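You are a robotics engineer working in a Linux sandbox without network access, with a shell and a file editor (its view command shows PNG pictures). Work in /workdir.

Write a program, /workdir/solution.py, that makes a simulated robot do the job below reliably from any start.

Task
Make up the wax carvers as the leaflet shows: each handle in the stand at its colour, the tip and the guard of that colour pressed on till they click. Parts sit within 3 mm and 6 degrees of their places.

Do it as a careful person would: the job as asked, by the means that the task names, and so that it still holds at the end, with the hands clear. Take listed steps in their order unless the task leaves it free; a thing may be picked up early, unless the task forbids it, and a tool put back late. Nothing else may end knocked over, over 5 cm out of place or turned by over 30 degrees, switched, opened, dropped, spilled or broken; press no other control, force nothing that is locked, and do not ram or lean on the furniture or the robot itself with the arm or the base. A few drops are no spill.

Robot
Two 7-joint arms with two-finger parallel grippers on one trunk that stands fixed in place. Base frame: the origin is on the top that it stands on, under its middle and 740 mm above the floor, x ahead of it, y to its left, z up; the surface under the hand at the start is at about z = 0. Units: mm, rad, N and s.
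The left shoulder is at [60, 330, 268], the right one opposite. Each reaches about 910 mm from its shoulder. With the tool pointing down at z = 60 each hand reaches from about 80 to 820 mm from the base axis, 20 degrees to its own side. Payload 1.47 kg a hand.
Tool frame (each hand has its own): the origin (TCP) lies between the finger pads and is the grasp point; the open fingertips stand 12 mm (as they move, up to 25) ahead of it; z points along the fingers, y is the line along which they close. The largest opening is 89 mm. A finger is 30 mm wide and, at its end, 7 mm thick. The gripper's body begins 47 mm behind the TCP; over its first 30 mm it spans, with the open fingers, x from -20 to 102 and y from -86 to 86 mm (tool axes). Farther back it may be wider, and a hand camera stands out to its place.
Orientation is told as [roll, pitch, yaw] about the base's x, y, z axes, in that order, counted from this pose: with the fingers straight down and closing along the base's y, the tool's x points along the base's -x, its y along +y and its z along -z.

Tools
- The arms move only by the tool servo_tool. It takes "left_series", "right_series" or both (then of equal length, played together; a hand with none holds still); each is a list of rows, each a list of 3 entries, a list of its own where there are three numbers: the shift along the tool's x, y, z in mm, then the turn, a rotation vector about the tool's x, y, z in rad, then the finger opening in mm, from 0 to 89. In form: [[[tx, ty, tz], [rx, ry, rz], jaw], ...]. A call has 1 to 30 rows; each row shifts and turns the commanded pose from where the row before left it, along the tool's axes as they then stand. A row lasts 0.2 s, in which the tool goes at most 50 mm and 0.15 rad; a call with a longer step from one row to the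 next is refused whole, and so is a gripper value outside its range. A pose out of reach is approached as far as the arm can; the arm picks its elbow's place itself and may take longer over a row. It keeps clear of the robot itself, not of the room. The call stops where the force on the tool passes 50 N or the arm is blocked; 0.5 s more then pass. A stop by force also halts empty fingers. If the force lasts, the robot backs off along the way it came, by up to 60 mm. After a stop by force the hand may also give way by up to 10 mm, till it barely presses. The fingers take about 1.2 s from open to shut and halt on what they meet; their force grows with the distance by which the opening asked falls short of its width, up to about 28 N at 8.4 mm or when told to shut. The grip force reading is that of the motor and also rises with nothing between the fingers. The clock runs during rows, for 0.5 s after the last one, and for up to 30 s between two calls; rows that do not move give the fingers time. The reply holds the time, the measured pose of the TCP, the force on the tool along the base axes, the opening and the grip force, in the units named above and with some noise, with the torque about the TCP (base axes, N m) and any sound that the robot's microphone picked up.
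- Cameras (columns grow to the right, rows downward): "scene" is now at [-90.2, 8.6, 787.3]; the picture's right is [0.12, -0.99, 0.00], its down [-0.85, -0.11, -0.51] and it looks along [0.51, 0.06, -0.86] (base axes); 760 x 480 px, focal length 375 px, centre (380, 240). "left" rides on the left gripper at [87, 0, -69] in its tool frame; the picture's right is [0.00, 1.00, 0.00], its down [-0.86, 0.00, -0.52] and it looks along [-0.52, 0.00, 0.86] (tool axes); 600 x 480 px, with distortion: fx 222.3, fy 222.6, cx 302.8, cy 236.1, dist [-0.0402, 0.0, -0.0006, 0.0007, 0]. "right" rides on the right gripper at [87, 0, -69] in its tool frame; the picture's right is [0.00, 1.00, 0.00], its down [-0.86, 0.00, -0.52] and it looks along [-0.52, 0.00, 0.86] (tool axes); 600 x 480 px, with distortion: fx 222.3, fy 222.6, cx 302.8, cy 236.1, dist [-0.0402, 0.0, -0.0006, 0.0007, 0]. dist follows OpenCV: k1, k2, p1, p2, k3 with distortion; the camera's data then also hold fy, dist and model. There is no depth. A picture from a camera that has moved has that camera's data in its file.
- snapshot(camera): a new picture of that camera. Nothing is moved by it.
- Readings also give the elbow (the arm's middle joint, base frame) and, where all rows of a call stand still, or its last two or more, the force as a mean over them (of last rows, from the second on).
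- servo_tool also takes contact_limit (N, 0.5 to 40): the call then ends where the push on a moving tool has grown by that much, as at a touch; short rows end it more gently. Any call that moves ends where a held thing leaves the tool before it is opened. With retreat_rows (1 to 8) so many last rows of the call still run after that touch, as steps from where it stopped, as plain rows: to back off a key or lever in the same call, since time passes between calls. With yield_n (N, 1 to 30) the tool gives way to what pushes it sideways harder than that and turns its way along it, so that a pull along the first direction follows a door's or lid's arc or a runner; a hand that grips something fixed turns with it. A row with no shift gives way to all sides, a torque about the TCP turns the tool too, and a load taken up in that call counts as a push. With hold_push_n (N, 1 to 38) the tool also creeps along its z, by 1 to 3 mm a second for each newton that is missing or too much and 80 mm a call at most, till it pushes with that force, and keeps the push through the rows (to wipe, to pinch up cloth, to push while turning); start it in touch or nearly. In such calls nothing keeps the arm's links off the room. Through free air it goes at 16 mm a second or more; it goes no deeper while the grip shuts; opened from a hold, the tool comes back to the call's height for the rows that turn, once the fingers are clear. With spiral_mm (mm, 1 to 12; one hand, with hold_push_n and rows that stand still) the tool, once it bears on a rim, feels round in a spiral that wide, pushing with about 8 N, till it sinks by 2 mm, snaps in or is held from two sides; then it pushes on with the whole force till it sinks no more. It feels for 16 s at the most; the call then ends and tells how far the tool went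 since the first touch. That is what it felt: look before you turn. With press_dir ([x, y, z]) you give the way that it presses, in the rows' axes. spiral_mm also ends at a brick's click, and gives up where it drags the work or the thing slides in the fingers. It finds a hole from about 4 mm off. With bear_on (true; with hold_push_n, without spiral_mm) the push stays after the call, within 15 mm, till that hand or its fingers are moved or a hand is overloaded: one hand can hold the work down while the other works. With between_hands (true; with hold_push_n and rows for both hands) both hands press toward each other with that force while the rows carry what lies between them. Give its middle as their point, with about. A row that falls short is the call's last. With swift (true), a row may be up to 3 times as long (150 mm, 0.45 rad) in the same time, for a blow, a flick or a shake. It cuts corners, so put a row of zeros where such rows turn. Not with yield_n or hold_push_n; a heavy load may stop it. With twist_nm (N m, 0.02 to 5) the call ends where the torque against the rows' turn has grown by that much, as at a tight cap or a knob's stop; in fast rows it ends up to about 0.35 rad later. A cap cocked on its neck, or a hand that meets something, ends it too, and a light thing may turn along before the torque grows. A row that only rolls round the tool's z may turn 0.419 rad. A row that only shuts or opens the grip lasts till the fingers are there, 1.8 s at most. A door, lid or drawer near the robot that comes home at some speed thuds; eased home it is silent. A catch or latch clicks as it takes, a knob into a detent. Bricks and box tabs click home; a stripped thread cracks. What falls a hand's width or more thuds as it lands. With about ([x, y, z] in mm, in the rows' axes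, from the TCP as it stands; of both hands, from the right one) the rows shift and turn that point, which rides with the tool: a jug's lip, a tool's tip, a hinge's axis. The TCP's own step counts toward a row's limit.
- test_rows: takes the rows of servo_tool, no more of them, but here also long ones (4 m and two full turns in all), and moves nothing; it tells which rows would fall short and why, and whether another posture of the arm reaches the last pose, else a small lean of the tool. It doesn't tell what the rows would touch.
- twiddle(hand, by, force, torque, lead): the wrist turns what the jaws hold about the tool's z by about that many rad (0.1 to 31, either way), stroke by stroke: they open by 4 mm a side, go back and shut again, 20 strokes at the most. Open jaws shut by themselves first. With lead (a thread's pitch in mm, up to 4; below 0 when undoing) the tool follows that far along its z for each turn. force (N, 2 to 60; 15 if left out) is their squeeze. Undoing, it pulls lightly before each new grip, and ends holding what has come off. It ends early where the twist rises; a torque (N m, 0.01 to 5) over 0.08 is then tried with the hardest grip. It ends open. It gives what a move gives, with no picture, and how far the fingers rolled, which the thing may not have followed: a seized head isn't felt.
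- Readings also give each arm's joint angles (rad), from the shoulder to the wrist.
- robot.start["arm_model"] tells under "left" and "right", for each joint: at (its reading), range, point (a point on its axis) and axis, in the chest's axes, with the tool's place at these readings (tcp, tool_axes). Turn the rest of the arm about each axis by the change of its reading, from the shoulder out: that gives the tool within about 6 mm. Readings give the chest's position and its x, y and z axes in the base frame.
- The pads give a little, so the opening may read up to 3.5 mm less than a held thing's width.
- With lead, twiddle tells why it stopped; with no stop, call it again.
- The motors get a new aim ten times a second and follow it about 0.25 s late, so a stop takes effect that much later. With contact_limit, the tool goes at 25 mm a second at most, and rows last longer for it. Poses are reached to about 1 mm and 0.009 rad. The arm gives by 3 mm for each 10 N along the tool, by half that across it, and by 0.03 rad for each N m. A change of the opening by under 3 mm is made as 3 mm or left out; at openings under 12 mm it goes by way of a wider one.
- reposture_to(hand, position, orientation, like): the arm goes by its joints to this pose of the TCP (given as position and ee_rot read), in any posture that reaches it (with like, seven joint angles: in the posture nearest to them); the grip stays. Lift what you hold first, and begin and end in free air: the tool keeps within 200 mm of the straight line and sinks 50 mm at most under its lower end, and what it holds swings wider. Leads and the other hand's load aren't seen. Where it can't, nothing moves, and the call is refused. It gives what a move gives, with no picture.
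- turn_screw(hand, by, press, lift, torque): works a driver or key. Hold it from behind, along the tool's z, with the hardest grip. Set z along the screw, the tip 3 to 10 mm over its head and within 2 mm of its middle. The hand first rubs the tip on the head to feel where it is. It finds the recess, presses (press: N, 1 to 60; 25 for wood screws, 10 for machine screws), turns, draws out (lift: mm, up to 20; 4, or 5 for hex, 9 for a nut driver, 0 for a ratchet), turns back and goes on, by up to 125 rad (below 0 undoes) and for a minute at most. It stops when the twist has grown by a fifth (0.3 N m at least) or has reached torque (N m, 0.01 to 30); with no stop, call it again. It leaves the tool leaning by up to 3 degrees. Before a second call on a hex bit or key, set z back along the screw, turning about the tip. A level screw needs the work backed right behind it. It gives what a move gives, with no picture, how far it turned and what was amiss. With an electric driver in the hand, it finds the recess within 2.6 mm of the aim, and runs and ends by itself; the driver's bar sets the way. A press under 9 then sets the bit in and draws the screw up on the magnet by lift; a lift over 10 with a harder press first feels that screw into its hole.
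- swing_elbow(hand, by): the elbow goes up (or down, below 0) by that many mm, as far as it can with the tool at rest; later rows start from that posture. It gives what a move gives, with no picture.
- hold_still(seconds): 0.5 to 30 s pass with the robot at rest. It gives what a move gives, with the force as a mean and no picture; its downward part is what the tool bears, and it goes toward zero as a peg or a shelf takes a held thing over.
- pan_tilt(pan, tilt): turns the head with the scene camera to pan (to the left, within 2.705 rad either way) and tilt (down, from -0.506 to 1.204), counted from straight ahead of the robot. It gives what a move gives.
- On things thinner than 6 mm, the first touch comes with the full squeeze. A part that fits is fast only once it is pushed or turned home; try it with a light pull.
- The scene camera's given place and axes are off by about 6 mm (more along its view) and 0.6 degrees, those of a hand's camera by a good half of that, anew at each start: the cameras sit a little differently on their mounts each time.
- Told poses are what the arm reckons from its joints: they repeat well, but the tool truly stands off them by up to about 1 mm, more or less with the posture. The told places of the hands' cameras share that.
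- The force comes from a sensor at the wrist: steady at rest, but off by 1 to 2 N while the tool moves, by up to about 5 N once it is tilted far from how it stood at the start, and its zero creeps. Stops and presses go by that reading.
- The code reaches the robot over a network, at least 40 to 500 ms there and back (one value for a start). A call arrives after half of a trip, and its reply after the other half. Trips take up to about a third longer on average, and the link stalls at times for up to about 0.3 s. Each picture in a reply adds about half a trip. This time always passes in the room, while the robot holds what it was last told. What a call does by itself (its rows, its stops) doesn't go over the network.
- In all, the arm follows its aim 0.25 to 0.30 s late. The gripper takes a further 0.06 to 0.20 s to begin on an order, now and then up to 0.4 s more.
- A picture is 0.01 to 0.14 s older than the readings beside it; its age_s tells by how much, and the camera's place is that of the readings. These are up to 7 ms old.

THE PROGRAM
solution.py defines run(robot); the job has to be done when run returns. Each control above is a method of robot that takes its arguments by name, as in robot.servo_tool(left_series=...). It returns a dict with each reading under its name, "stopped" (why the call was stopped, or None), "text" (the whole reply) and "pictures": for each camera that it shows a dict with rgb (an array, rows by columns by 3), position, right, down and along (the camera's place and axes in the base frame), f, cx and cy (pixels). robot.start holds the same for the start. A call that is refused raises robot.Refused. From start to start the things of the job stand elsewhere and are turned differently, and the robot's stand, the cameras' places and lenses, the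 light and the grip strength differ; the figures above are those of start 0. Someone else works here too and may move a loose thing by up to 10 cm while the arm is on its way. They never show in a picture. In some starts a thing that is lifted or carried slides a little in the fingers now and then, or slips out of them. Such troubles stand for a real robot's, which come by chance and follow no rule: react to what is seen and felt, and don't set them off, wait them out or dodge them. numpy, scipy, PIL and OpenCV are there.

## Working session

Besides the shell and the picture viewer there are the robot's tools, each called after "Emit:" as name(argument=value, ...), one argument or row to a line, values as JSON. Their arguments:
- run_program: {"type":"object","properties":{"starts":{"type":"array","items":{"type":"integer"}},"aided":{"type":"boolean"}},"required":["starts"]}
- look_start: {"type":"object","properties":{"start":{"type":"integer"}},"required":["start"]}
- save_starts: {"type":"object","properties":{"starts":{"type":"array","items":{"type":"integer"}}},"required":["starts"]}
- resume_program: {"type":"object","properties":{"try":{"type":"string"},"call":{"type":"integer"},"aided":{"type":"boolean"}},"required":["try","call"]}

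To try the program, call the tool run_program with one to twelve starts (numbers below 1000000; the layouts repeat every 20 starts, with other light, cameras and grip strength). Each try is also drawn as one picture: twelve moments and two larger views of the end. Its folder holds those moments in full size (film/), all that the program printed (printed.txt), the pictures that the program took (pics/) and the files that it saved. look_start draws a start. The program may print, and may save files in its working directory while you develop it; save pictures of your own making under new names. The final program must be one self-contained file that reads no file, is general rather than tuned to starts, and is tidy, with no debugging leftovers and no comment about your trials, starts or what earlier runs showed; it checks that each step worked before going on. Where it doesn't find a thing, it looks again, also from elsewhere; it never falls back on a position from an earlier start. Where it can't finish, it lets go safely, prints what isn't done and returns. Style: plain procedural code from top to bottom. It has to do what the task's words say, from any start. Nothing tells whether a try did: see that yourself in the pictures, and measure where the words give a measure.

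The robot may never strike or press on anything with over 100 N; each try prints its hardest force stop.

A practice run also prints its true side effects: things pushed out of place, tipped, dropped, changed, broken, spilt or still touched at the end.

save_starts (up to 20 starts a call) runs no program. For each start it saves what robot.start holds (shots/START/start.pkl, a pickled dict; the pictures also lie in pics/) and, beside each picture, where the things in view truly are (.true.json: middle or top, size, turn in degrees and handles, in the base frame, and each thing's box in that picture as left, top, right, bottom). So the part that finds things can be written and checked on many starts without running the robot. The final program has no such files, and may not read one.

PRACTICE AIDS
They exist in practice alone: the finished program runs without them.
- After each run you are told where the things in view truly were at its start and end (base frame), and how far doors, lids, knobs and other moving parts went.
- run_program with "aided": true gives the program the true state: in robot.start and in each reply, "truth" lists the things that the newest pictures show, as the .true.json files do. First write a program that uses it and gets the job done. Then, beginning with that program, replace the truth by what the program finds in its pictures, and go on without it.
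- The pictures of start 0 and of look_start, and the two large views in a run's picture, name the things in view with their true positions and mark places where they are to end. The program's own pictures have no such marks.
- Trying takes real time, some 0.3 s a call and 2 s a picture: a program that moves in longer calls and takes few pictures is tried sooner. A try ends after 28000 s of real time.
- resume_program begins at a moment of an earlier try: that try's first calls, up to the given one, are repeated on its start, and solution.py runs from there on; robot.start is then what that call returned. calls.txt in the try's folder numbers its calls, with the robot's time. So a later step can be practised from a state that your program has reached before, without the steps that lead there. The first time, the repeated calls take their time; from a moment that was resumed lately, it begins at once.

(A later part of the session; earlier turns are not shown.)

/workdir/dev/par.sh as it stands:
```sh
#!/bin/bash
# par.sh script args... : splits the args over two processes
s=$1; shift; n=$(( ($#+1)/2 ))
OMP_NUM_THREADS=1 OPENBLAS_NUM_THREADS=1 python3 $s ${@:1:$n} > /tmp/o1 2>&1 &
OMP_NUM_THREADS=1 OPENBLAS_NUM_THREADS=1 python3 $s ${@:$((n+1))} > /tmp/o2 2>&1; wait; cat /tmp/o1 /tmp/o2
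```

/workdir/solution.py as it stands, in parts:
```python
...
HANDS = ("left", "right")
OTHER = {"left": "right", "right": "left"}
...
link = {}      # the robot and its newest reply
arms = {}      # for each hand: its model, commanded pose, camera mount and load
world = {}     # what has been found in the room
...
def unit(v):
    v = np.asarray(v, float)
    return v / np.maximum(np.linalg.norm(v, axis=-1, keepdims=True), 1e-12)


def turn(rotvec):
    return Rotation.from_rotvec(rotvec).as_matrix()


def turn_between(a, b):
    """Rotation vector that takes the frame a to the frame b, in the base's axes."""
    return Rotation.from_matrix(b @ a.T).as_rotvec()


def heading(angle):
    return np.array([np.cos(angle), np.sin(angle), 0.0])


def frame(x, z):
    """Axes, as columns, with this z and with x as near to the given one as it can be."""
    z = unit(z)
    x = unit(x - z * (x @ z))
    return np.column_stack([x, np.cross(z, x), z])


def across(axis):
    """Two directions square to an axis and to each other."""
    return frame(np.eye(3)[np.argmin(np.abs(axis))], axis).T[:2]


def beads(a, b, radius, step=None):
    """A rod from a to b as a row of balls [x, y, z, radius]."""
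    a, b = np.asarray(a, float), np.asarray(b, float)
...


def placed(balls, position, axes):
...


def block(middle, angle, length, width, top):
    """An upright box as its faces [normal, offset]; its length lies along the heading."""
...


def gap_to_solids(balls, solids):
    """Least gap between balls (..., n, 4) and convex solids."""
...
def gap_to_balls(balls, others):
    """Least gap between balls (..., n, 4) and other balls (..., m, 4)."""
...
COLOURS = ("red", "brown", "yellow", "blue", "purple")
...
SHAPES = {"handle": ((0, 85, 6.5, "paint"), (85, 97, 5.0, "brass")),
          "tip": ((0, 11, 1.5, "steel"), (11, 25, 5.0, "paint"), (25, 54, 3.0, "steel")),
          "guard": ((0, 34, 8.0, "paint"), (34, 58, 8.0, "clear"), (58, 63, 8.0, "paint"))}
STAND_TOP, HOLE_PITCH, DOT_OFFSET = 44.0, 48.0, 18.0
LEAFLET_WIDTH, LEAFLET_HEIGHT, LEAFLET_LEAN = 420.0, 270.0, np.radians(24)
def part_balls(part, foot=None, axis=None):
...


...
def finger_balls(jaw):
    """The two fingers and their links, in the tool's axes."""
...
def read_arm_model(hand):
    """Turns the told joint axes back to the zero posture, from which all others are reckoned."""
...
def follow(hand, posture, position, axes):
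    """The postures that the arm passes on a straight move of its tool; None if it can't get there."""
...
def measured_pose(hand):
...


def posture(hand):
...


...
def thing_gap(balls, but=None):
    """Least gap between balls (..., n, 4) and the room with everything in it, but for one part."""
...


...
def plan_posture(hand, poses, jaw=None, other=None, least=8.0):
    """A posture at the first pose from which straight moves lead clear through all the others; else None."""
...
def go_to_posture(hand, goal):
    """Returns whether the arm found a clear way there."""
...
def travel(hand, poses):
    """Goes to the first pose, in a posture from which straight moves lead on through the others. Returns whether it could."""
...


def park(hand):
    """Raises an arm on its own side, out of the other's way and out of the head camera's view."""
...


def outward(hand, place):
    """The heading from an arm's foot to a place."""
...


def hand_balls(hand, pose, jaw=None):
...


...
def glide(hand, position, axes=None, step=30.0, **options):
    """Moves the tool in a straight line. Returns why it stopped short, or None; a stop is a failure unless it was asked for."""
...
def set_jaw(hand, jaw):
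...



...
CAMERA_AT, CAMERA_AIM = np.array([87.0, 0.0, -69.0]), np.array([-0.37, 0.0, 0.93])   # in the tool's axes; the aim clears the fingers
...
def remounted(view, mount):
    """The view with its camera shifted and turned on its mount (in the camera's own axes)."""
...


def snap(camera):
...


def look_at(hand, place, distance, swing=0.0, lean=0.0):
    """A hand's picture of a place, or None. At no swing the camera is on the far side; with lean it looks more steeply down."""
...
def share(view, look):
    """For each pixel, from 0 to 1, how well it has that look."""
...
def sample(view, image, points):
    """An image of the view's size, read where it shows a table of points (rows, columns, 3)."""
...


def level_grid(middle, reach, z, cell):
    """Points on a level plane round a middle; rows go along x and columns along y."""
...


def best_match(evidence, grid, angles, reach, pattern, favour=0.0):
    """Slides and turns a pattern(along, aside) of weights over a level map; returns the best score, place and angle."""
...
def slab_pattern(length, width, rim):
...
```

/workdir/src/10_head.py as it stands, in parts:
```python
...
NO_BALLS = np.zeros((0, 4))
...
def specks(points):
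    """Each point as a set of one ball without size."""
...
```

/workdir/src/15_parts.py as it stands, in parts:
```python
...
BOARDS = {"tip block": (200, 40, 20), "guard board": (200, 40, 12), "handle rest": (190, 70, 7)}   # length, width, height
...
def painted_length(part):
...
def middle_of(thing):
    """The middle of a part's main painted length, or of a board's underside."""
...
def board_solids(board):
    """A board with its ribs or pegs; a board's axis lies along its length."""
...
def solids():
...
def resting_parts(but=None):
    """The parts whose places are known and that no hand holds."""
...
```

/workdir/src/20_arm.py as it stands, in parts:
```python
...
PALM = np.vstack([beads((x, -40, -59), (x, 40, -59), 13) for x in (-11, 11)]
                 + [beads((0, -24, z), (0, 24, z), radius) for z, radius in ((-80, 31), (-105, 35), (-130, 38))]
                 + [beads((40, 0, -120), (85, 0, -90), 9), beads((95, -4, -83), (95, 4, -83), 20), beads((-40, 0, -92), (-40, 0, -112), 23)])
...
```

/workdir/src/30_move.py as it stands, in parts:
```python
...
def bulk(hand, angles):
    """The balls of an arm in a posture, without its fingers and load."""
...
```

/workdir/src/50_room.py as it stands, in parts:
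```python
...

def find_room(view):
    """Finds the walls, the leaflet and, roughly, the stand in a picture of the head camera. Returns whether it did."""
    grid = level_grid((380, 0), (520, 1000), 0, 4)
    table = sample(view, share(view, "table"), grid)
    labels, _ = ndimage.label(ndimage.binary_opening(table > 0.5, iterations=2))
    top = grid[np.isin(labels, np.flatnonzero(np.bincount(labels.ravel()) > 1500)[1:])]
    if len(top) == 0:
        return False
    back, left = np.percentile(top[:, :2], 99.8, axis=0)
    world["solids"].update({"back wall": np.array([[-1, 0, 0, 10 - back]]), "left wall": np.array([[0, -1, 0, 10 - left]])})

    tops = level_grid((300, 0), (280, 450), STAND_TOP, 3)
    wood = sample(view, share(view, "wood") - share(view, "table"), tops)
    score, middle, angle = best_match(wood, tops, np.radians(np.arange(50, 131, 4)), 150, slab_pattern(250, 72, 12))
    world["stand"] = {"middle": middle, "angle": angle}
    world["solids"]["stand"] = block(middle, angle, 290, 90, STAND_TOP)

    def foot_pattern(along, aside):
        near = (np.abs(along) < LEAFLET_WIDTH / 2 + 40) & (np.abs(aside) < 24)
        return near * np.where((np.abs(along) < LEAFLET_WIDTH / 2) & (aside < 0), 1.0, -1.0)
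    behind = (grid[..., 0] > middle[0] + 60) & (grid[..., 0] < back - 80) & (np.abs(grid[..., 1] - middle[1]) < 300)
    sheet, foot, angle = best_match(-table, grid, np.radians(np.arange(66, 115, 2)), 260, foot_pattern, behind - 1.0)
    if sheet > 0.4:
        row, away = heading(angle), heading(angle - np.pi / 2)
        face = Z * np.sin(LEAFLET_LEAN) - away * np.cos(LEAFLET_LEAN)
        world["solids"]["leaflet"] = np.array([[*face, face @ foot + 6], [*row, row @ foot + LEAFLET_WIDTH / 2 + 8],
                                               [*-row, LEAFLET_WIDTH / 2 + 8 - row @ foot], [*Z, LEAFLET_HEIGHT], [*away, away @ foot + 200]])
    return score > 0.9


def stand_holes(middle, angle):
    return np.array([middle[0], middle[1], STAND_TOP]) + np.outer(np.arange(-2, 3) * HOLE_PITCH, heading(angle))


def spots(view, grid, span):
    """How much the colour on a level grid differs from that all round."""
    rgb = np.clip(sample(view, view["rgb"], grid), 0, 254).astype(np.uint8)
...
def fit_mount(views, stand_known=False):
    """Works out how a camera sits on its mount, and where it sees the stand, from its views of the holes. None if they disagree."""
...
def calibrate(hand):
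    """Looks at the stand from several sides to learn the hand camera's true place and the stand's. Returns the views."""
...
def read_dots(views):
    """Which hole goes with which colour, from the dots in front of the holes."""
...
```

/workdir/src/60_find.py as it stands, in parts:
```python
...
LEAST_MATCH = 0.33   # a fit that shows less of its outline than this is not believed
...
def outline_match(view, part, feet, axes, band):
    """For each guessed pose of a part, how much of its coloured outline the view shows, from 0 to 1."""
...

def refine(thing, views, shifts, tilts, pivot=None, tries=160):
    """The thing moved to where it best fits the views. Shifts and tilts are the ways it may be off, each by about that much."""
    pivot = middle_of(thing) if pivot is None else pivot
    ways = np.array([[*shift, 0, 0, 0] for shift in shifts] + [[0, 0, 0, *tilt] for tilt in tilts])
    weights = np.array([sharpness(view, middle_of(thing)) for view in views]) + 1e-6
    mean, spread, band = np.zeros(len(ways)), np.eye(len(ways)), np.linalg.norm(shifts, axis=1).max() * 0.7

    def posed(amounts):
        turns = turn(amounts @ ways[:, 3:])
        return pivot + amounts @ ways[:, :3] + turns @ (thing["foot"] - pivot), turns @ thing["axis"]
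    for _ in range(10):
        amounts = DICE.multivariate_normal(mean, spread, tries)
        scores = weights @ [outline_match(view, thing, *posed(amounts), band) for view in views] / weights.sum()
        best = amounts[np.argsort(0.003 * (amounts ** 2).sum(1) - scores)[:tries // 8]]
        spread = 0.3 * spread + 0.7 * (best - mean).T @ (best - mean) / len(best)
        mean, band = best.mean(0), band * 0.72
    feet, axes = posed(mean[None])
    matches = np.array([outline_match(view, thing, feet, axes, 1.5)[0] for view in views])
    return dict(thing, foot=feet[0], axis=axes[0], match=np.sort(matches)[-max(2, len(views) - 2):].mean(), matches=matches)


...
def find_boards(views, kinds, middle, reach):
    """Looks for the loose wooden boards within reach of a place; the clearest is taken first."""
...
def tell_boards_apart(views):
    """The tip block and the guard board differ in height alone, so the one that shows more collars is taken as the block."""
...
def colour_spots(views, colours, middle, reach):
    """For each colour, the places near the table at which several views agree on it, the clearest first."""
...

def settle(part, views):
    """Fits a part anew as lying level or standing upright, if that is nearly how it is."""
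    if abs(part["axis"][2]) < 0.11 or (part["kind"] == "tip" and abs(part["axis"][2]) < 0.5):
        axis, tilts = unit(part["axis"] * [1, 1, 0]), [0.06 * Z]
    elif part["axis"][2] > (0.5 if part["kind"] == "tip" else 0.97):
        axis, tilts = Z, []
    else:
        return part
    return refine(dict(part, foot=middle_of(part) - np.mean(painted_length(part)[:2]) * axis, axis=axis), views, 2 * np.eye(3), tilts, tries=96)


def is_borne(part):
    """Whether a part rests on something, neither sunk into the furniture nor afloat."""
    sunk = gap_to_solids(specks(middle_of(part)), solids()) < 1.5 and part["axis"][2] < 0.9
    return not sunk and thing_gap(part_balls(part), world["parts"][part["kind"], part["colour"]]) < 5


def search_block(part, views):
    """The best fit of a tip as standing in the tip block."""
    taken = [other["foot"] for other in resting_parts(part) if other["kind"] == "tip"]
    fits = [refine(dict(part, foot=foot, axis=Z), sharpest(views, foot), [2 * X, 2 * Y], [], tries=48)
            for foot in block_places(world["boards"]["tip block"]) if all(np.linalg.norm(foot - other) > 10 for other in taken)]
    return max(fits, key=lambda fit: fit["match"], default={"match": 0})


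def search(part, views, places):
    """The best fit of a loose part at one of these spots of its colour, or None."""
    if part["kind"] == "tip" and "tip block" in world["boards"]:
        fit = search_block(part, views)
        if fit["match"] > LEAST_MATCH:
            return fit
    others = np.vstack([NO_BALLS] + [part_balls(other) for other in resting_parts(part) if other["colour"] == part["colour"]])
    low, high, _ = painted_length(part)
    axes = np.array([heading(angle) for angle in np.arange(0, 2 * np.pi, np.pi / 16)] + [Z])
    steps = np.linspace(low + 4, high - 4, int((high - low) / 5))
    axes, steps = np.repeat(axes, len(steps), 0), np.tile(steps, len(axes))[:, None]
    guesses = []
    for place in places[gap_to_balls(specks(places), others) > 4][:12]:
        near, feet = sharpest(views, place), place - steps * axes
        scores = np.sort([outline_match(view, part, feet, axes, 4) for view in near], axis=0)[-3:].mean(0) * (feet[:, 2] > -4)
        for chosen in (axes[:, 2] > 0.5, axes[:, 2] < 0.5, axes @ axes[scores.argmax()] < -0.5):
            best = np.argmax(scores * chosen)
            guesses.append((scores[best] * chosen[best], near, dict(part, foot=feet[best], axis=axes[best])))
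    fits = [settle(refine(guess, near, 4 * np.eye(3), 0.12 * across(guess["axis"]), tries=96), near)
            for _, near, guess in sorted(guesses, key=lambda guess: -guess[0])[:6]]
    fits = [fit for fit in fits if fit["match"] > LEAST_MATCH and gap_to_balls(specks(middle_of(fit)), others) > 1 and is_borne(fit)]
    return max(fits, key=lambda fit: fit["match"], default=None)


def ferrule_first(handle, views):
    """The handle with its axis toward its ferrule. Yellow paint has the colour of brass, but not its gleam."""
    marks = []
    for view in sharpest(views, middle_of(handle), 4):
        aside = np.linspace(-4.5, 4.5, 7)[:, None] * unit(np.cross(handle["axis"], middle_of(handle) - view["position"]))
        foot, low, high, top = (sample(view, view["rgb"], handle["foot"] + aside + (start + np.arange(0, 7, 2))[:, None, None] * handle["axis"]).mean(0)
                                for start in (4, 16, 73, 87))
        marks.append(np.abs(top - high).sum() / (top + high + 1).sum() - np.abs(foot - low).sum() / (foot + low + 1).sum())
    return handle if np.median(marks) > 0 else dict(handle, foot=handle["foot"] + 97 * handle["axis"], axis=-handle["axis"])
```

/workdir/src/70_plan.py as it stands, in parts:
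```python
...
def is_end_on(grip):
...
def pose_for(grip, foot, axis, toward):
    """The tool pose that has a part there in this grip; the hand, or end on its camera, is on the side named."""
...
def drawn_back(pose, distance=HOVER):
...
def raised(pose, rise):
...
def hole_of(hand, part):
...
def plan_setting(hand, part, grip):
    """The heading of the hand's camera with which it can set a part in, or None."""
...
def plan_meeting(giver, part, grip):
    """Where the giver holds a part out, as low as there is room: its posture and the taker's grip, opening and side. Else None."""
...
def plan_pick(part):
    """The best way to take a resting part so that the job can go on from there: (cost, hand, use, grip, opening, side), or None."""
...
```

```bash
cd /workdir && python3 - <<'E'
p='/workdir/src/60_find.py'; s=open(p).read()
s=s.replace('''    feet, axes = posed(mean[None])
    matches = np.array([outline_match(view, thing, feet, axes, 1.5)[0] for view in views])
    return dict(thing, foot=feet[0], axis=axes[0], match=np.sort(matches)[-max(2, len(views) - 2):].mean(), matches=matches)
''','''    feet, axes = posed(mean[None])
    fit = dict(thing, foot=feet[0], axis=axes[0])
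    return dict(fit, match=match_of(fit, views))
''')
s=s.replace('''def refine(''','''def match_of(thing, views):
    """How well the views bear a thing's pose out; of many views, the two worst may have it hidden."""
    matches = [outline_match(view, thing, thing["foot"][None], thing["axis"][None], 1.5)[0] for view in views]
    return np.sort(matches)[-max(2, len(views) - 2):].mean()


def refine(''')
a=s.index('def settle'); b=s.index('def search_block')
s=s[:a]+'''def settle(part, views):
    """Fits a part anew as lying level or standing upright, if that is nearly how it is, and beds it on what is under it."""
    lean = 0.5 if part["kind"] == "tip" else 0.11
    if abs(part["axis"][2]) < lean:
        axis, tilts = unit(part["axis"] * [1, 1, 0]), [0.06 * Z]
    elif part["axis"][2] > np.cos(2 * lean):
        axis, tilts = Z, []
    else:
        return part
    fit = refine(dict(part, foot=middle_of(part) - np.mean(painted_length(part)[:2]) * axis, axis=axis), views, 2 * np.eye(3), tilts, tries=96)
    beds = np.array([0, 12, 20, STAND_TOP]) + (painted_length(part)[2] if tilts else 0)
    beds = {"handle": np.r_[beds, 23], "tip": beds if tilts else np.array([9]), "guard": beds}[part["kind"]]
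    off = beds[np.argmin(np.abs(beds - fit["foot"][2]))] - fit["foot"][2]
    return dict(fit, foot=fit["foot"] + off * (abs(off) < 2.5 or not tilts and abs(off) < 5) * Z)


def is_borne(part):
    """Whether a loose part rests on something, neither sunk into it nor afloat. A tip stands only in its block."""
    upright = part["axis"][2] > 0.8
    sunk = gap_to_solids(specks(middle_of(part)), solids()) < (-4 if upright else 1.5)
    afloat = thing_gap(part_balls(part), world["parts"][part["kind"], part["colour"]]) > 5
    return not (sunk or afloat or upright and part["kind"] == "tip")


'''+s[b:]
s=s.replace('''    return max(fits, key=lambda fit: fit["match"], default=None)
''','''    fit = max(fits, key=lambda fit: fit["match"], default=None)
    return fit and ferrule_first(fit, views)
''')
s=s.replace('''def ferrule_first(handle, views):
    """The handle with its axis toward its ferrule. Yellow paint has the colour of brass, but not its gleam."""
''','''def ferrule_first(handle, views):
    """A yellow handle with its axis turned toward its ferrule: its paint has the colour of brass, but not the gleam."""
    if (handle["kind"], handle["colour"]) != ("handle", "yellow") or handle["axis"][2] > 0.8:
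        return handle
''')
open(p,'w').write(s)
E
cat > src/80_look.py <<'E'


# ---------------------------------------------------------------- looking round

def look_twice(place, distance, first=None):
    """Two slanting views of a place from different sides, by the hand named or the nearer one, else by the other."""
    first = first or ("left" if place[1] > 0 else "right")
    views = []
    for hand in (first, OTHER[first]):
        park(OTHER[hand])
        for swing in (0.8, -0.8):
            view = look_at(hand, place, distance, swing, -0.25)
            if view and all(np.linalg.norm(view["position"] - other["position"]) > 50 for other in views):
                views.append(view)
            if len(views) == 2:
                return views
    return views


def look_over(hand, places):
    """Views of the table from high up; the places are given for the left hand and mirrored for the right."""
    park(OTHER[hand])
    views = [look_at(hand, np.array([x, y if hand == "left" else -y, 0.0]), 330, 0, 0.25) for x, y in places]
    return [view for view in views if view]


def lost_parts():
    return [part for kind in ("handle", "guard", "tip") for part in world["parts"].values()
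            if part["kind"] == kind and "foot" not in part and "hand" not in part]


def find_parts(parts, views, middle=(320, 0), reach=(360, 620)):
    """Looks for these parts in the views and notes the ones found."""
    places = colour_spots(views, {part["colour"] for part in parts}, middle, reach)
    for part in parts:
        part.update(search(part, views, places[part["colour"]]) or {})


def forget(part):
    """Notes that a part's place is no longer known."""
    part["last"] = part.pop("foot", part.get("last"))
    part["home"] = False


def look_for_lost():
    """Looks for the parts whose places aren't known: round where they last were, then over the whole table."""
    views = []
    for part in lost_parts():
        if part.get("last") is not None and "foot" not in part:
            views += look_twice(part["last"] * [1, 1, 0], 280)
            find_boards(views, [kind for kind, board in world["boards"].items() if has_moved(board, views)], part["last"], 280)
            find_parts(lost_parts(), views, part["last"], 220)
    for places in (((330, 190), (300, 400), (330, 0)), ((150, 140), (480, 330), (460, 120), (200, 520))):
        for hand in HANDS[::-1]:
            if lost_parts():
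                views += look_over(hand, places)
                park(hand)
                find_parts(lost_parts(), views + [snap("scene")])


def has_moved(board, views):
    """Whether the views show the bare table where a board was."""
    points = board["foot"] + np.outer(np.linspace(-80, 80, 9), board["axis"])[None] + 6 * Z
    return max([sample(view, share(view, "table"), points).sum() for view in views], default=0) > 2.5


def is_bare(part, views):
    """Whether a view shows the table or wood where a part's paint should be."""
    middle = middle_of(part)[None, None]
    return any(sample(view, share(view, "table") + share(view, "wood") - share(view, part["colour"]), middle)[0, 0] > 0.6 for view in views)


def refresh(part, views):
    """Fits a part and the things round it anew to close views. What has been moved is looked for near by."""
    place = middle_of(part)
    for kind, board in list(world["boards"].items()):
        if has_moved(board, views):
            find_boards(views, [kind], board["foot"], 240)
        elif gap_to_solids(specks(place), board_solids(board)) < 70:
            fit = refine(board, views, [2 * X, 2 * Y], [0.015 * Z])
            if fit["match"] > match_of(board, views) + 0.02:
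                world["boards"][kind] = fit
    gone = []
    for other in resting_parts():
        if not other["home"] and np.linalg.norm(middle_of(other) - place) < 110:
            fit = settle(refine(other, views, 2.5 * np.eye(3), 0.05 * across(other["axis"])), views)
            if fit["match"] > LEAST_MATCH:
                other.update(ferrule_first(fit, views) if other is part else fit)
            elif other is part or is_bare(other, views):
                forget(other)
                gone.append(other)
    if gone:
        find_parts(gone, views, place, 200)


def survey():
    """Finds the room, the cameras' true places, the stand with its colours, the boards and the parts."""
    head = develop("scene", link["robot"].start["pictures"]["scene"])
    for pan, tilt in ((0.0, 1.05), (0.15, 0.95), (-0.15, 1.15), (None, None)):
        if find_room(head):
            break
        if pan is None:
            raise RuntimeError("the stand isn't in sight")
        command("pan_tilt", pan=pan, tilt=tilt)
        head = snap("scene")
    world["solids"]["things not yet found"] = np.array([[0, 0, 1, 55.0]])
    for hand in HANDS:
        park(hand)
    head, views, of_stand = snap("scene"), [], []
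    for hand in HANDS:
        park(OTHER[hand])
        of_stand += calibrate(hand)
        views += look_over(hand, ((330, 190), (300, 390)))
    read_dots(of_stand)
    fit = fit_mount([head], stand_known=True)
    if fit is not None:
        world["mounts"]["scene"] = fit[3:]
        head = remounted(head, fit[3:])
        find_walls(head)
    views += of_stand + [head]
    find_boards(views, BOARDS, (300, 0), (330, 600))
    tell_boards_apart(views)
    for board in sorted(world["boards"].values(), key=lambda board: board["foot"][1]):
        views += look_twice(board["foot"] + 20 * Z, 200)
    del world["solids"]["things not yet found"]
    find_parts(lost_parts(), views)
    look_for_lost()


def watch(hand, places, blind):
    """A hand's view of two places from a side that is well off the blind heading, or None."""
    place, other = np.mean(places, axis=0), OTHER[hand]
    hiding = placed(np.vstack([PALM, finger_balls(16)]), *arms[other]["aim"])
    hiding = np.vstack([hiding] + [part_balls(part) for part in resting_parts() if np.linalg.norm((part["foot"] - place)[:2]) > 20])
    own_side, ways = outward(hand, place) + np.pi, []
    for angle in own_side + np.radians(np.arange(-90, 91, 15)):
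        for rise in np.radians([25, 35, 48]):
            sight = -np.cos(rise) * heading(angle) - np.sin(rise) * Z
            for distance in (175, 210, 250):
                cost = 4 * (heading(angle) @ blind) ** 2 + rise + distance / 80 + 0.3 * (angle - own_side) ** 2
                ways += [(cost + extra, sight, distance, up) for extra, up in ((0, Z), (0.2, np.cross(Z, sight)), (0.2, np.cross(sight, Z)), (0.3, -Z))]
    for _, sight, distance, up in sorted(ways, key=lambda way: way[0]):
        eye, axes = place - distance * sight, frame(up, sight) @ frame(X, CAMERA_AIM).T
        pose = (eye - axes @ CAMERA_AT, axes)
        balls = hand_balls(hand, pose)
        if min(gap_to_balls(beads(eye, end, 5, 10), hiding) for end in places) > 0 and gap_to_balls(balls, hiding) > 25 and thing_gap(balls) > 20:
            lower = [bulk(other, posture(other)) - [0, 0, drop, 0] for drop in (0, 60)]
            if go_to_posture(hand, plan_posture(hand, [pose], other=np.vstack(lower), least=18)):
                return snap(hand)
    return None
E
cat > src/85_work.py <<'E'


# ---------------------------------------------------------------- handling the parts

def held_pose(part):
    position, axes = measured_pose(part["hand"])
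    return position + axes @ part["grip"][0], axes @ part["grip"][1]


def note_grip(part, hand, grip):
    part.update(hand=hand, grip=grip)
    arms[hand]["load"] = part_balls(dict(part, foot=grip[0], axis=grip[1]))


def note_release(part):
    """Notes that a part has left the hand, where the hand had it."""
    part["foot"], part["axis"] = held_pose(part)
    arms[part.pop("hand")]["load"] = NO_BALLS


def is_held(part):
    return "hand" in part and link["reply"][part["hand"] + "_width"] > WIDTH[part["kind"]] - 5


def check_held(part):
    if not is_held(part):
        raise RuntimeError("it slipped from the fingers")


def fit_held(part, views):
    """Measures how a held part sits between the pads, where it can only slide and turn along them."""
    check_held(part)
    position, axes = measured_pose(part["hand"])
    foot, axis = held_pose(part)
    pinch = foot + axis * ((position + 12 * axes[:, 2] - foot) @ axis)

    def fitted(guess, shift, tilt):
        return refine(guess, views, [shift * axes[:, 0], shift * axes[:, 2], 0.4 * axes[:, 1]], [tilt * axes[:, 1]], pinch)
    guess = dict(part, foot=foot, axis=axis)
    near, far = fitted(guess, 1.5, 0.03), fitted(fitted(guess, 6, 0.25), 1.5, 0.03)
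    fit = far if far["match"] > near["match"] + 0.02 else near
    note_grip(part, part["hand"], (axes.T @ (fit["foot"] - position), axes.T @ fit["axis"]))
    return fit


def steer(hand, pose, **options):
    """Glides so that the measured pose, not the commanded one, becomes the one given."""
    (aim, aim_axes), (position, axes) = arms[hand]["aim"], measured_pose(hand)
    return glide(hand, pose[0] + aim - position, pose[1] @ axes.T @ aim_axes, **options)


def pick_up(part, first):
    """Looks closely at a part, takes it and lifts it. Returns what can follow."""
    views = look_twice(middle_of(part), 160, first)
    if len(views) < 2:
        raise RuntimeError("no hand gets a close look at it")
    refresh(part, views)
    if "foot" not in part:
        raise RuntimeError("it is no longer where it was")
    plan = plan_pick(part)
    if plan is None:
        raise RuntimeError("there is no room to take it")
    _, hand, use, grip, jaw, toward = plan
    park(OTHER[hand])
    set_jaw(hand, jaw)
    pose = pose_for(grip, part["foot"], part["axis"], toward)
    if not travel(hand, [drawn_back(pose), pose]):
        raise RuntimeError("there is no clear way to it")
    fit = refine(part, [snap(hand)], [1.5 * X, 1.5 * Y], [] if is_end_on(grip) else [0.03 * Z])
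    if fit["match"] < 0.7 * LEAST_MATCH:
        forget(part)
        raise RuntimeError("it is no longer where it was")
    part.update(fit)
    pose = pose_for(grip, part["foot"], part["axis"], toward)
    steer(hand, drawn_back(pose, 50))
    if not steer(hand, drawn_back(pose, 8), contact_limit=7):
        steer(hand, pose, step=2.5, contact_limit=6)
    short = np.linalg.norm(measured_pose(hand)[0] - pose[0])
    if short > 3.5:
        raise RuntimeError("the fingers met something on the way to it")
    width = set_jaw(hand, 0)
    if abs(width + 1 - (63 if jaw > 63 else WIDTH[part["kind"]])) > 3.5:
        set_jaw(hand, jaw)
        raise RuntimeError("the fingers didn't get hold of it")
    note_grip(part, hand, (grip[0] + Z * ((pose[0] - measured_pose(hand)[0]) @ pose[1][:, 2]), grip[1]))
    glide(hand, arms[hand]["aim"][0] + 25 * Z, step=8)
    glide(hand, arms[hand]["aim"][0] + 45 * Z)
    check_held(part)
    return use


def set_down(part):
    """Puts a held part down on a free piece of the table, in reach of both hands."""
    hand, (foot, axis) = part["hand"], part["grip"]
    middle = foot + axis * SHAPES[part["kind"]][-1][1] / 2
    places = level_grid((340, 0), (200, 420), 0, 20).reshape(-1, 3)
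    room = np.minimum(gap_to_solids(specks(places + 4 * Z), [solid for solid in solids() if solid is not world["solids"]["table"]]),
                      gap_to_balls(specks(places), np.vstack([NO_BALLS, *map(part_balls, resting_parts())])))
    reach = np.array([np.linalg.norm((places - arms[each]["points"][0])[:, :2], axis=1) for each in HANDS]).min(0)
    cost = np.maximum(75 - room, 0) + np.maximum(270 - reach, 0) / 3 + np.linalg.norm(places - arms[hand]["aim"][0], axis=1) / 25
    balls = np.vstack([finger_balls(link["reply"][hand + "_width"]), part_balls(dict(part, foot=foot, axis=axis))])
    for place in places[np.argsort(cost)][:25]:
        for swing in (0, 0.8, -0.8):
            toward = heading(outward(hand, place) + swing)
            axes = pose_for(part["grip"], place, Z, toward)[1] if is_end_on(part["grip"]) else pose_for(part["grip"], place, toward, Z)[1]
            axes = axes if axes[:, 0] @ toward > -0.3 else turn(np.pi * Z) @ axes
            position = (place - axes @ middle) * [1, 1, 0] - (balls[:, :3] @ axes[2] - balls[:, 3]).min() * Z
            pose = (position, axes)
            if thing_gap(placed(PALM, *pose)) > 8 and travel(hand, [raised(pose, 60), pose]):
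                steer(hand, raised(pose, 14))
                steer(hand, raised(pose, -2), step=2, contact_limit=3)
                note_release(part)
                set_jaw(hand, min(link["reply"][hand + "_width"] + 12, 89))
                glide(hand, drawn_back(arms[hand]["aim"], 60)[0], step=20)
                return
    raise RuntimeError("there is no room to put it down")


def hand_over(part):
    """Holds a part out, and the other hand takes it end on. Returns False if it sits so in the fingers that this can't be done."""
    giver, taker = part["hand"], OTHER[part["hand"]]
    for _ in range(3):
        park(taker)
        meeting = plan_meeting(giver, part, part["grip"])
        if meeting is None:
            return False
        angles, grip, jaw, toward = meeting
        if not go_to_posture(giver, angles):
            raise RuntimeError("there is no clear way to the other hand")
        check_held(part)
        set_jaw(taker, jaw)
        planned = pose_for(grip, *held_pose(part), toward)
        if not go_to_posture(taker, plan_posture(taker, [drawn_back(planned), planned], other=bulk(giver, posture(giver)))):
            raise RuntimeError("the other hand has no clear way to it")
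        fit_held(part, [snap(giver), snap(taker)])
        pose = pose_for(grip, *held_pose(part), toward)
        if np.linalg.norm(turn_between(planned[1], pose[1])) < 0.25:
            break
    else:
        return False
    holding = placed(finger_balls(WIDTH[part["kind"]]), *measured_pose(giver))
    shy = next((shy for shy in range(13) if gap_to_balls(placed(finger_balls(jaw), *drawn_back(pose, shy)), holding) > 1), None)
    if shy is None or part["kind"] == "tip" and shy > 3:
        return False
    pose = drawn_back(pose, shy)
    steer(taker, drawn_back(pose, 48))
    steer(taker, pose, contact_limit=6)
    if np.linalg.norm(measured_pose(taker)[0] - pose[0]) > 6 or abs(set_jaw(taker, 0) + 1 - WIDTH[part["kind"]]) > 3.5:
        set_jaw(taker, jaw)
        glide(taker, drawn_back(pose)[0])
        raise RuntimeError("the other hand didn't get hold of it")
    foot, axis = held_pose(part)
    position, axes = measured_pose(taker)
    arms[giver]["load"] = NO_BALLS
    note_grip(part, taker, (axes.T @ (foot - position) * [1, 0, 1], unit(axes.T @ axis * [1, 0, 1])))
    set_jaw(giver, WIDTH[part["kind"]] + 16)
    glide(giver, drawn_back(arms[giver]["aim"], 50)[0], step=20)
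    check_held(part)
    return True


def press(hand, force, direction, rows=8, **options):
    """Pushes with a force for a while, along a direction in the tool's axes."""
    command("servo_tool", **{hand + "_series": [[[0, 0, 0], [0, 0, 0], arms[hand]["jaw"]]] * rows},
            hold_push_n=force, press_dir=np.asarray(direction).tolist(), **options)
    arms[hand]["aim"] = measured_pose(hand)


def line_of(part, views):
    """The line along which a part goes home, as its point at table height and its axis. A handle leans a little in its hole."""
    hole = hole_of(part["hand"], part)
    if part["kind"] == "handle":
        return hole, Z
    bottom = hole + SEAT["handle"] * Z
    handle = world["parts"]["handle", part["colour"]]
    fit = refine(dict(handle, foot=bottom, axis=Z), views, [X, Y], [0.02 * X, 0.02 * Y], bottom + 20 * Z)
    if fit["match"] < 0.5 * LEAST_MATCH:
        raise RuntimeError("its handle isn't to be seen in the stand")
    axis = unit(fit["foot"] + 97 * fit["axis"] - bottom)
    return bottom - SEAT["handle"] * axis, axis


def lower_in(part, at):
    """Lowers a lined up part by touch and presses it home. Returns whether it got in; at(z) is the tool's pose with its foot at z."""
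    hand, kind = part["hand"], part["kind"]
    inside = {"handle": 13, "tip": 102, "guard": 99}[kind]

    def depth():
        return held_pose(part)[0][2]
    steer(hand, at(RIM[kind] + 5), step=8)
    if not steer(hand, at(RIM[kind] - 5), step=1.5, contact_limit=5) and kind != "tip":
        steer(hand, at(inside), step=3, contact_limit=5)
    if depth() > inside + 2.5:
        press(hand, 10, -part["grip"][1], 5, spiral_mm=3 if kind == "tip" else 5)
    check_held(part)
    if depth() > inside + 2.5:
        return False
    for force in () if kind == "handle" else (18, 28, 38) if kind == "tip" else (18, 25):
        if not link["clicked"]:
            press(hand, force, -part["grip"][1])
    return True


def press_on_top(hand, part, toward):
    """Presses a guard home with the tips of the shut fingers, for it slides between the pads under a hard push."""
    top = part["foot"] * [1, 1, 0] + (SEAT["guard"] + 63 + 25) * Z
    axes = frame(toward, -Z)
    if plan_posture(hand, [(top + 30 * Z, axes), (top, axes)]) is None:
        axes = arms[hand]["aim"][1]
        top = top - 25 * Z - 25 * axes[:, 2] - 12 * np.sign(axes[2, 0]) * -axes[:, 0]
    set_jaw(hand, 0)
    if not travel(hand, [(top + 30 * Z, axes), (top, axes)]):
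        return
    steer(hand, (top - 3 * Z, axes), step=3, contact_limit=5)
    for force in (30, 38):
        if not link["clicked"]:
            press(hand, force, -axes[2])
    glide(hand, arms[hand]["aim"][0] + 40 * Z)


def set_in(part):
    """Brings a part that is held end on over its place, lines it up under both hands' cameras, sets it in and lets go."""
    hand, watcher, kind = part["hand"], OTHER[part["hand"]], part["kind"]
    toward = plan_setting(hand, part, part["grip"])
    if toward is None:
        return False
    hole, above = hole_of(hand, part), RIM[kind] + 22
    poses = [pose_for(part["grip"], hole + z * Z, Z, toward) for z in (above, SEAT[kind])]
    if not travel(hand, poses):
        park(watcher)
        if not travel(hand, poses):
            raise RuntimeError("there is no clear way to the stand")
    check_held(part)
    watching = watch(watcher, [hole + (above + 6) * Z, hole + (above if kind == "handle" else 98) * Z], toward) is not None
    link["clicked"] = False
    for _ in range(4):
        views = [snap(hand)] + [snap(watcher)] * watching
        fit_held(part, views)
        if not is_end_on(part["grip"]):
            return False
        base, axis = line_of(part, views)

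        def at(z):
            return pose_for(part["grip"], base + z * axis, axis, toward)
        far = np.linalg.norm(at(above)[0] - measured_pose(hand)[0]) > 7
        steer(hand, at(above), step=10)
        if not far and lower_in(part, at):
            break
        steer(hand, at(above), step=10)
    else:
        raise RuntimeError("it doesn't go in")
    note_release(part)
    set_jaw(hand, OPENINGS[kind][0])
    glide(hand, arms[hand]["aim"][0] + 65 * Z, step=15)
    if kind == "guard" and not link["clicked"]:
        press_on_top(hand, part, toward)
    views = [snap(hand)] + [snap(watcher)] * watching
    part.update(foot=base + SEAT[kind] * axis, axis=axis)
    fit = refine(part, views, [1.5 * X, 1.5 * Y, 3 * Z], [0.02 * X, 0.02 * Y])
    if fit["match"] < 0.7 * LEAST_MATCH:
        forget(part)
        raise RuntimeError("it isn't to be seen in its place")
    part["home"] = link["clicked"] or kind == "handle" and fit["foot"][2] < SEAT[kind] + 4
    if not part["home"]:
        part.update(fit)
        raise RuntimeError("it hasn't gone all the way home")
    return True
E
cat > src/90_run.py <<'E'


# ---------------------------------------------------------------- the job

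def name_of(part):
    return f"the {part['colour']} {part['kind']}"


def recover():
    """After a setback: notes what has left the fingers, and draws each hand back from whatever it is close to."""
    command("hold_still", seconds=1.0)
    for part in world["parts"].values():
        if "hand" in part and not is_held(part):
            note_release(part)
            forget(part)
    for hand in sorted(HANDS, key=lambda hand: len(arms[hand]["load"])):
        pose, other = arms[hand]["aim"], OTHER[hand]
        balls = hand_balls(hand, pose)
        if not len(arms[hand]["load"]) and arms[hand]["jaw"] < 30:
            set_jaw(hand, max(link["reply"][hand + "_width"] + 6, 22))
        if min(thing_gap(balls), gap_to_balls(balls, hand_balls(other, arms[other]["aim"]))) < 20:
            glide(hand, (raised(pose, 60) if len(arms[hand]["load"]) else drawn_back(pose, 60))[0], contact_limit=15)


def next_part(kind):
    """The part of a kind to take on next, and the hand for it: one that is held, else the least tried and then the easiest."""
    under = {"tip": "handle", "guard": "tip"}.get(kind)
    waiting = [part for part in world["parts"].values() if part["kind"] == kind and not part["home"] and part["tries"] < MOST_TRIES
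               and (under is None or world["parts"][under, part["colour"]]["home"])]
    for part in waiting:
        if "hand" in part:
            return part, part["hand"]
    if any("foot" not in part for part in waiting):
        look_for_lost()
    plans = []
    for part in sorted(waiting, key=lambda part: part["tries"]):
        plan = plan_pick(part) if "foot" in part else None
        plans.append((plan[0] + 3 * part["tries"], part, plan[1]) if plan else (100 + part["tries"], part, None))
        if plans[-1][0] < 4:
            break
    return min(plans, key=lambda plan: plan[0], default=(0, None, None))[1:]


def take_on(part, hand):
    """One try at bringing a part from where it is to its place. A part that can't go on as it is held is put down instead."""
    if "hand" in part:
        use = "move" if part["tries"] % 3 == 0 else "set" if is_end_on(part["grip"]) else "move" if abs(part["grip"][1][1]) > 0.5 else "pass"
    elif "foot" in part:
        use = pick_up(part, hand)
    else:
        raise RuntimeError("it is nowhere to be seen")
    if use == "move" or use == "pass" and not hand_over(part) or not set_in(part):
        park(OTHER[part["hand"]])
        set_down(part)


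def fit_all(kind):
    while True:
        part, hand = next_part(kind)
        if part is None:
            return
        part["tries"] += 1
        try:
            take_on(part, hand)
        except (RuntimeError, link["robot"].Refused) as trouble:
            print(f"setback with {name_of(part)}: {trouble}")
            recover()
            if "hand" in part and part["tries"] >= MOST_TRIES:
                set_down(part)


def inspect():
    """Looks at the finished stand; a part that isn't seen in its place counts as not done."""
    views = look_twice(world["stand"]["middle"] + 60 * Z, 240)
    for part in world["parts"].values():
        covered = part["kind"] == "tip" and world["parts"]["guard", part["colour"]]["home"]
        if part["home"] and not covered and len(views) == 2 and refine(part, views, [2 * X, 2 * Y, Z], [0.02 * X, 0.02 * Y])["match"] < 0.4 * LEAST_MATCH:
            forget(part)


def leave():
    """Puts down what is still held and takes both hands clear."""
    for step in [recover] + [lambda part=part: "hand" in part and set_down(part) for part in world["parts"].values()] + [lambda hand=hand: park(hand) for hand in HANDS * 2]:
        try:
            step()
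        except (RuntimeError, link["robot"].Refused) as trouble:
            print(f"while clearing away: {trouble}")


def run(robot):
    link.update(robot=robot, reply=robot.start, clicked=False)
    world.update(parts={(kind, colour): {"kind": kind, "colour": colour, "home": False, "tries": 0} for kind in SHAPES for colour in COLOURS},
                 boards={}, solids={"table": np.array([[0, 0, 1, 0.0]])}, casts={}, mounts={})
    for hand in HANDS:
        read_arm_model(hand)
        arms[hand].update(aim=measured_pose(hand), jaw=89.0)
    try:
        survey()
        for _ in range(2):
            for kind in SHAPES:
                fit_all(kind)
            inspect()
            if all(part["home"] for part in world["parts"].values()):
                break
    except (RuntimeError, robot.Refused) as trouble:
        print(f"had to stop: {trouble}")
    leave()
    left = [name_of(part) for part in world["parts"].values() if not part["home"]]
    print("not done: " + ", ".join(left) if left else "all five carvers are made up")
E
python3 - <<'E'
p='/workdir/src/90_run.py'; s=open(p).read()
s=s.replace("def name_of","MOST_TRIES = 7\n\n\ndef name_of",1)
open(p,'w').write(s)
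p='/workdir/src/50_room.py'; s=open(p).read()
a=s.index('def find_room'); b=s.index('def stand_holes')
s=s[:a]+'''def find_room(view):
    """Finds the stand, roughly, and the room round it in a picture of the head camera. Returns whether it did."""
    grid = level_grid((300, 0), (280, 450), STAND_TOP, 3)
    wood = sample(view, share(view, "wood") - share(view, "table"), grid)
    score, middle, angle = best_match(wood, grid, np.radians(np.arange(50, 131, 4)), 150, slab_pattern(250, 72, 12))
    world["stand"] = {"middle": middle, "angle": angle}
    world["solids"]["stand"] = block(middle, angle, 290, 90, STAND_TOP)
    return score > 0.9 and find_walls(view)


def find_walls(view):
    """Finds the walls at the table's edges and the leaflet that stands behind the stand. Returns whether it saw the table."""
    grid = level_grid((380, 0), (520, 1000), 0, 4)
    table = sample(view, share(view, "table"), grid)
    labels, _ = ndimage.label(ndimage.binary_opening(table > 0.5, iterations=2))
    top = grid[np.isin(labels, np.flatnonzero(np.bincount(labels.ravel()) > 1500)[1:])]
    if len(top) == 0:
        return False
    back, left = np.percentile(top[:, :2], 99.8, axis=0)
    world["solids"].update({"back wall": np.array([[-1, 0, 0, 10 - back]]), "left wall": np.array([[0, -1, 0, 10 - left]])})

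    def foot_pattern(along, aside):
        near = (np.abs(along) < LEAFLET_WIDTH / 2 + 40) & (np.abs(aside) < 24)
        return near * np.where((np.abs(along) < LEAFLET_WIDTH / 2) & (aside < 0), 1.0, -1.0)
    middle = world["stand"]["middle"]
    behind = (grid[..., 0] > middle[0] + 60) & (grid[..., 0] < back - 80) & (np.abs(grid[..., 1] - middle[1]) < 300)
    score, foot, angle = best_match(-table, grid, np.radians(np.arange(66, 115, 2)), 260, foot_pattern, behind - 1.0)
    if score > 0.4:
        row, away = heading(angle), heading(angle - np.pi / 2)
        face = Z * np.sin(LEAFLET_LEAN) - away * np.cos(LEAFLET_LEAN)
        world["solids"]["leaflet"] = np.array([[*face, face @ foot + 6], [*row, row @ foot + LEAFLET_WIDTH / 2 + 8],
                                               [*-row, LEAFLET_WIDTH / 2 + 8 - row @ foot], [*Z, LEAFLET_HEIGHT], [*away, away @ foot + 200]])
    return True


'''+s[b:]
open(p,'w').write(s)
E
cat > dev/trace.py <<'E'


# ================================================================ development trace (not part of the final program)
import pickle, time, traceback
np.set_printoptions(precision=1, suppress=True, linewidth=220)
_NAMES = dict(red='ball', brown='needle', yellow='loop', blue='hook', purple='spoon')
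_LOG = open('log.txt', 'w'); _KEEP = []; _TRUTH = []
def _say(*a):
    print(f"[{link['reply']['clock']:.0f}]", *a, file=_LOG, flush=True)
_command = command
def command(name, **a):
    try:
        r = _command(name, **a)
    except link['robot'].Refused as e:
        _say('   REFUSED', name, a.get('hand'), np.array(a.get('like', [0])).round(2).tolist(), 'from', posture(a['hand']).round(2).tolist() if 'hand' in a else '', str(e)[:90]); raise
    if name == 'snapshot':
        _TRUTH[:] = r.get('truth', []); link['pic'] = (a['camera'], r['pictures'][a['camera']])
    else:
        h = a.get('hand') or ('left' if 'left_series' in a else 'right')
        extra = [l[:170] for l in r['text'].split('\n') if l.strip() and not any(k in l for k in ('joint', 'elbow:', 'chest', 'head pan', 'ee_rot', '_position', '_ft_', '_width', '_grip_force', 'clock', 'mean force'))]
        if extra or 'hold_push_n' in a:
            _say('   ', name[:5], h, {k: v for k, v in a.items() if k in ('contact_limit', 'hold_push_n', 'spiral_mm')}, np.array(r[h + '_position']), 'F', np.array(r[h + '_ft_force']), 'w', r[h + '_width'], ' | '.join(extra))
    return r
_develop = develop
def develop(camera, picture):
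    return dict(_develop(camera, picture), raw=picture, truth=list(_TRUTH))
def _err(p, views):
    L = dict(handle=97, tip=50 if p['colour'] == 'red' else 54, guard=63)[p['kind']]; c = p['foot'] + p['axis'] * L / 2
    T = [t for v in views for t in v['truth'] if t['name'] == dict(handle=_NAMES[p['colour']] + ' carver handle', tip=_NAMES[p['colour']] + ' tip', guard='tip guard')[p['kind']]]
    if not T: return ''
    t = min(T, key=lambda t: np.linalg.norm(c - t['centre']))
    return f"err {c - t['centre']} tilt {np.degrees(np.arccos(np.clip(p['axis'][2], -1, 1))):.1f}/{t['tilt']}"
def _keep(tag, part, views):
    _KEEP.append(dict(tag=tag, part=dict(part), clock=link['reply']['clock'], reply={k: v for k, v in link['reply'].items() if k not in ('pictures', 'truth')},
                      holes={h: arms[h].get('holes') for h in HANDS}, views=[dict(cam=v['camera'], pic=dict(v['raw'], rgb=cv2.imencode('.png', v['raw']['rgb'])[1]), truth=v['truth']) for v in views]))
def _wrap(name, before=None, after=None):
    f = globals()[name]
    def g(*a, **k):
        if before: before(*a, **k)
        try:
            r = f(*a, **k)
        except RuntimeError as e:
            _say('  !!', name, e); raise
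        if after: after(r, *a, **k)
        return r
    globals()[name] = g
def _g(grip): return f"foot {grip[0]} pitch {np.degrees(np.arctan2(grip[1][0], -grip[1][2])):.1f}"
_wrap('take_on', lambda p, h: _say('==', name_of(p), 'try', p['tries'], h))
_wrap('refresh', lambda p, v: _keep('refresh', p, v), lambda r, p, v: _say(' refresh', *((p['foot'], p['axis'].round(2).tolist(), round(p['match'], 2), _err(p, v)) if 'foot' in p else ['lost'])))
_wrap('pick_up', None, lambda r, p, f: _say(' picked', p['hand'], r, _g(p['grip']), 'w', link['reply'][p['hand'] + '_width']))
_wrap('fit_held', lambda p, v: (_keep('held', p, v), link.update(was=p['grip'])), lambda r, p, v: _say(' held', p['hand'], _g(link['was']), '->', _g(p['grip']), round(r['match'], 2), _err(r, v)))
_wrap('line_of', None, lambda r, p, v: p['kind'] != 'handle' and _say(' line top off', (r[0] + 107 * r[1] - hole_of(p['hand'], p))[:2], _err(dict(p, kind='handle', foot=r[0] + 10 * r[1], axis=r[1]), v)))
_wrap('lower_in', None, lambda r, p, at: _say(' lowered', r, 'foot', held_pose(p)[0] - hole_of(p['hand'], p), 'click', link['clicked']))
_wrap('hand_over', None, lambda r, p: _say(' handed', r, measured_pose(p['hand'])[0]))
_wrap('set_down', None, lambda r, p: _say(' set down', p['foot']))
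_wrap('press_on_top', None, lambda r, *a: _say(' pressed on top', link['clicked']))
_wrap('set_in', None, lambda r, p: _say(' set in', r))
_wrap('watch', None, lambda r, h, pl, b: _say(' watch', h, None if r is None else r['position'] - np.mean(pl, axis=0)))
_wrap('look_for_lost', lambda: lost_parts() and _say(' LOST', [name_of(p) for p in lost_parts()]))
_wrap('survey', None, lambda r: _say('surveyed', world['stand']['middle'], {k: round(b['match'], 2) for k, b in world['boards'].items()}, [round(p.get('match', 0), 2) for p in world['parts'].values()]))
_run = run
def run(robot):
    t0 = time.process_time()
    try:
        _run(robot)
    finally:
        _say('cpu', time.process_time() - t0)
        pickle.dump(dict(keep=_KEEP, start=robot.start, world=world), open('data.pkl', 'wb'))
E
cat > dev/build.sh <<'E'
#!/bin/bash
cd /workdir
if [ "$1" = final ]; then cat src/*.py > solution.py; else cat src/*.py dev/trace.py > solution.py; fi
python3 -m pyflakes solution.py 2>/dev/null; python3 -c "import ast;ast.parse(open('solution.py').read())"; wc -l solution.py
E
chmod +x dev/build.sh; dev/build.sh; dev/par.sh dev/t_plan.py 20 21
```

```text
1670 solution.py
20 r2z3 r2z3 r2z3 r3z3 l4p70z3t | r1 r1 r1 r1 r1 | r1z3 r1z3 r2z3 r2z3 r1z3 12
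21 l2z3 l2z3 l2z3 l2z3 l2z3 | r1 r1 r1 l1 l1 | r2z3 r3p70z3t r4z3 r10MOVE r11MOVE 10
```

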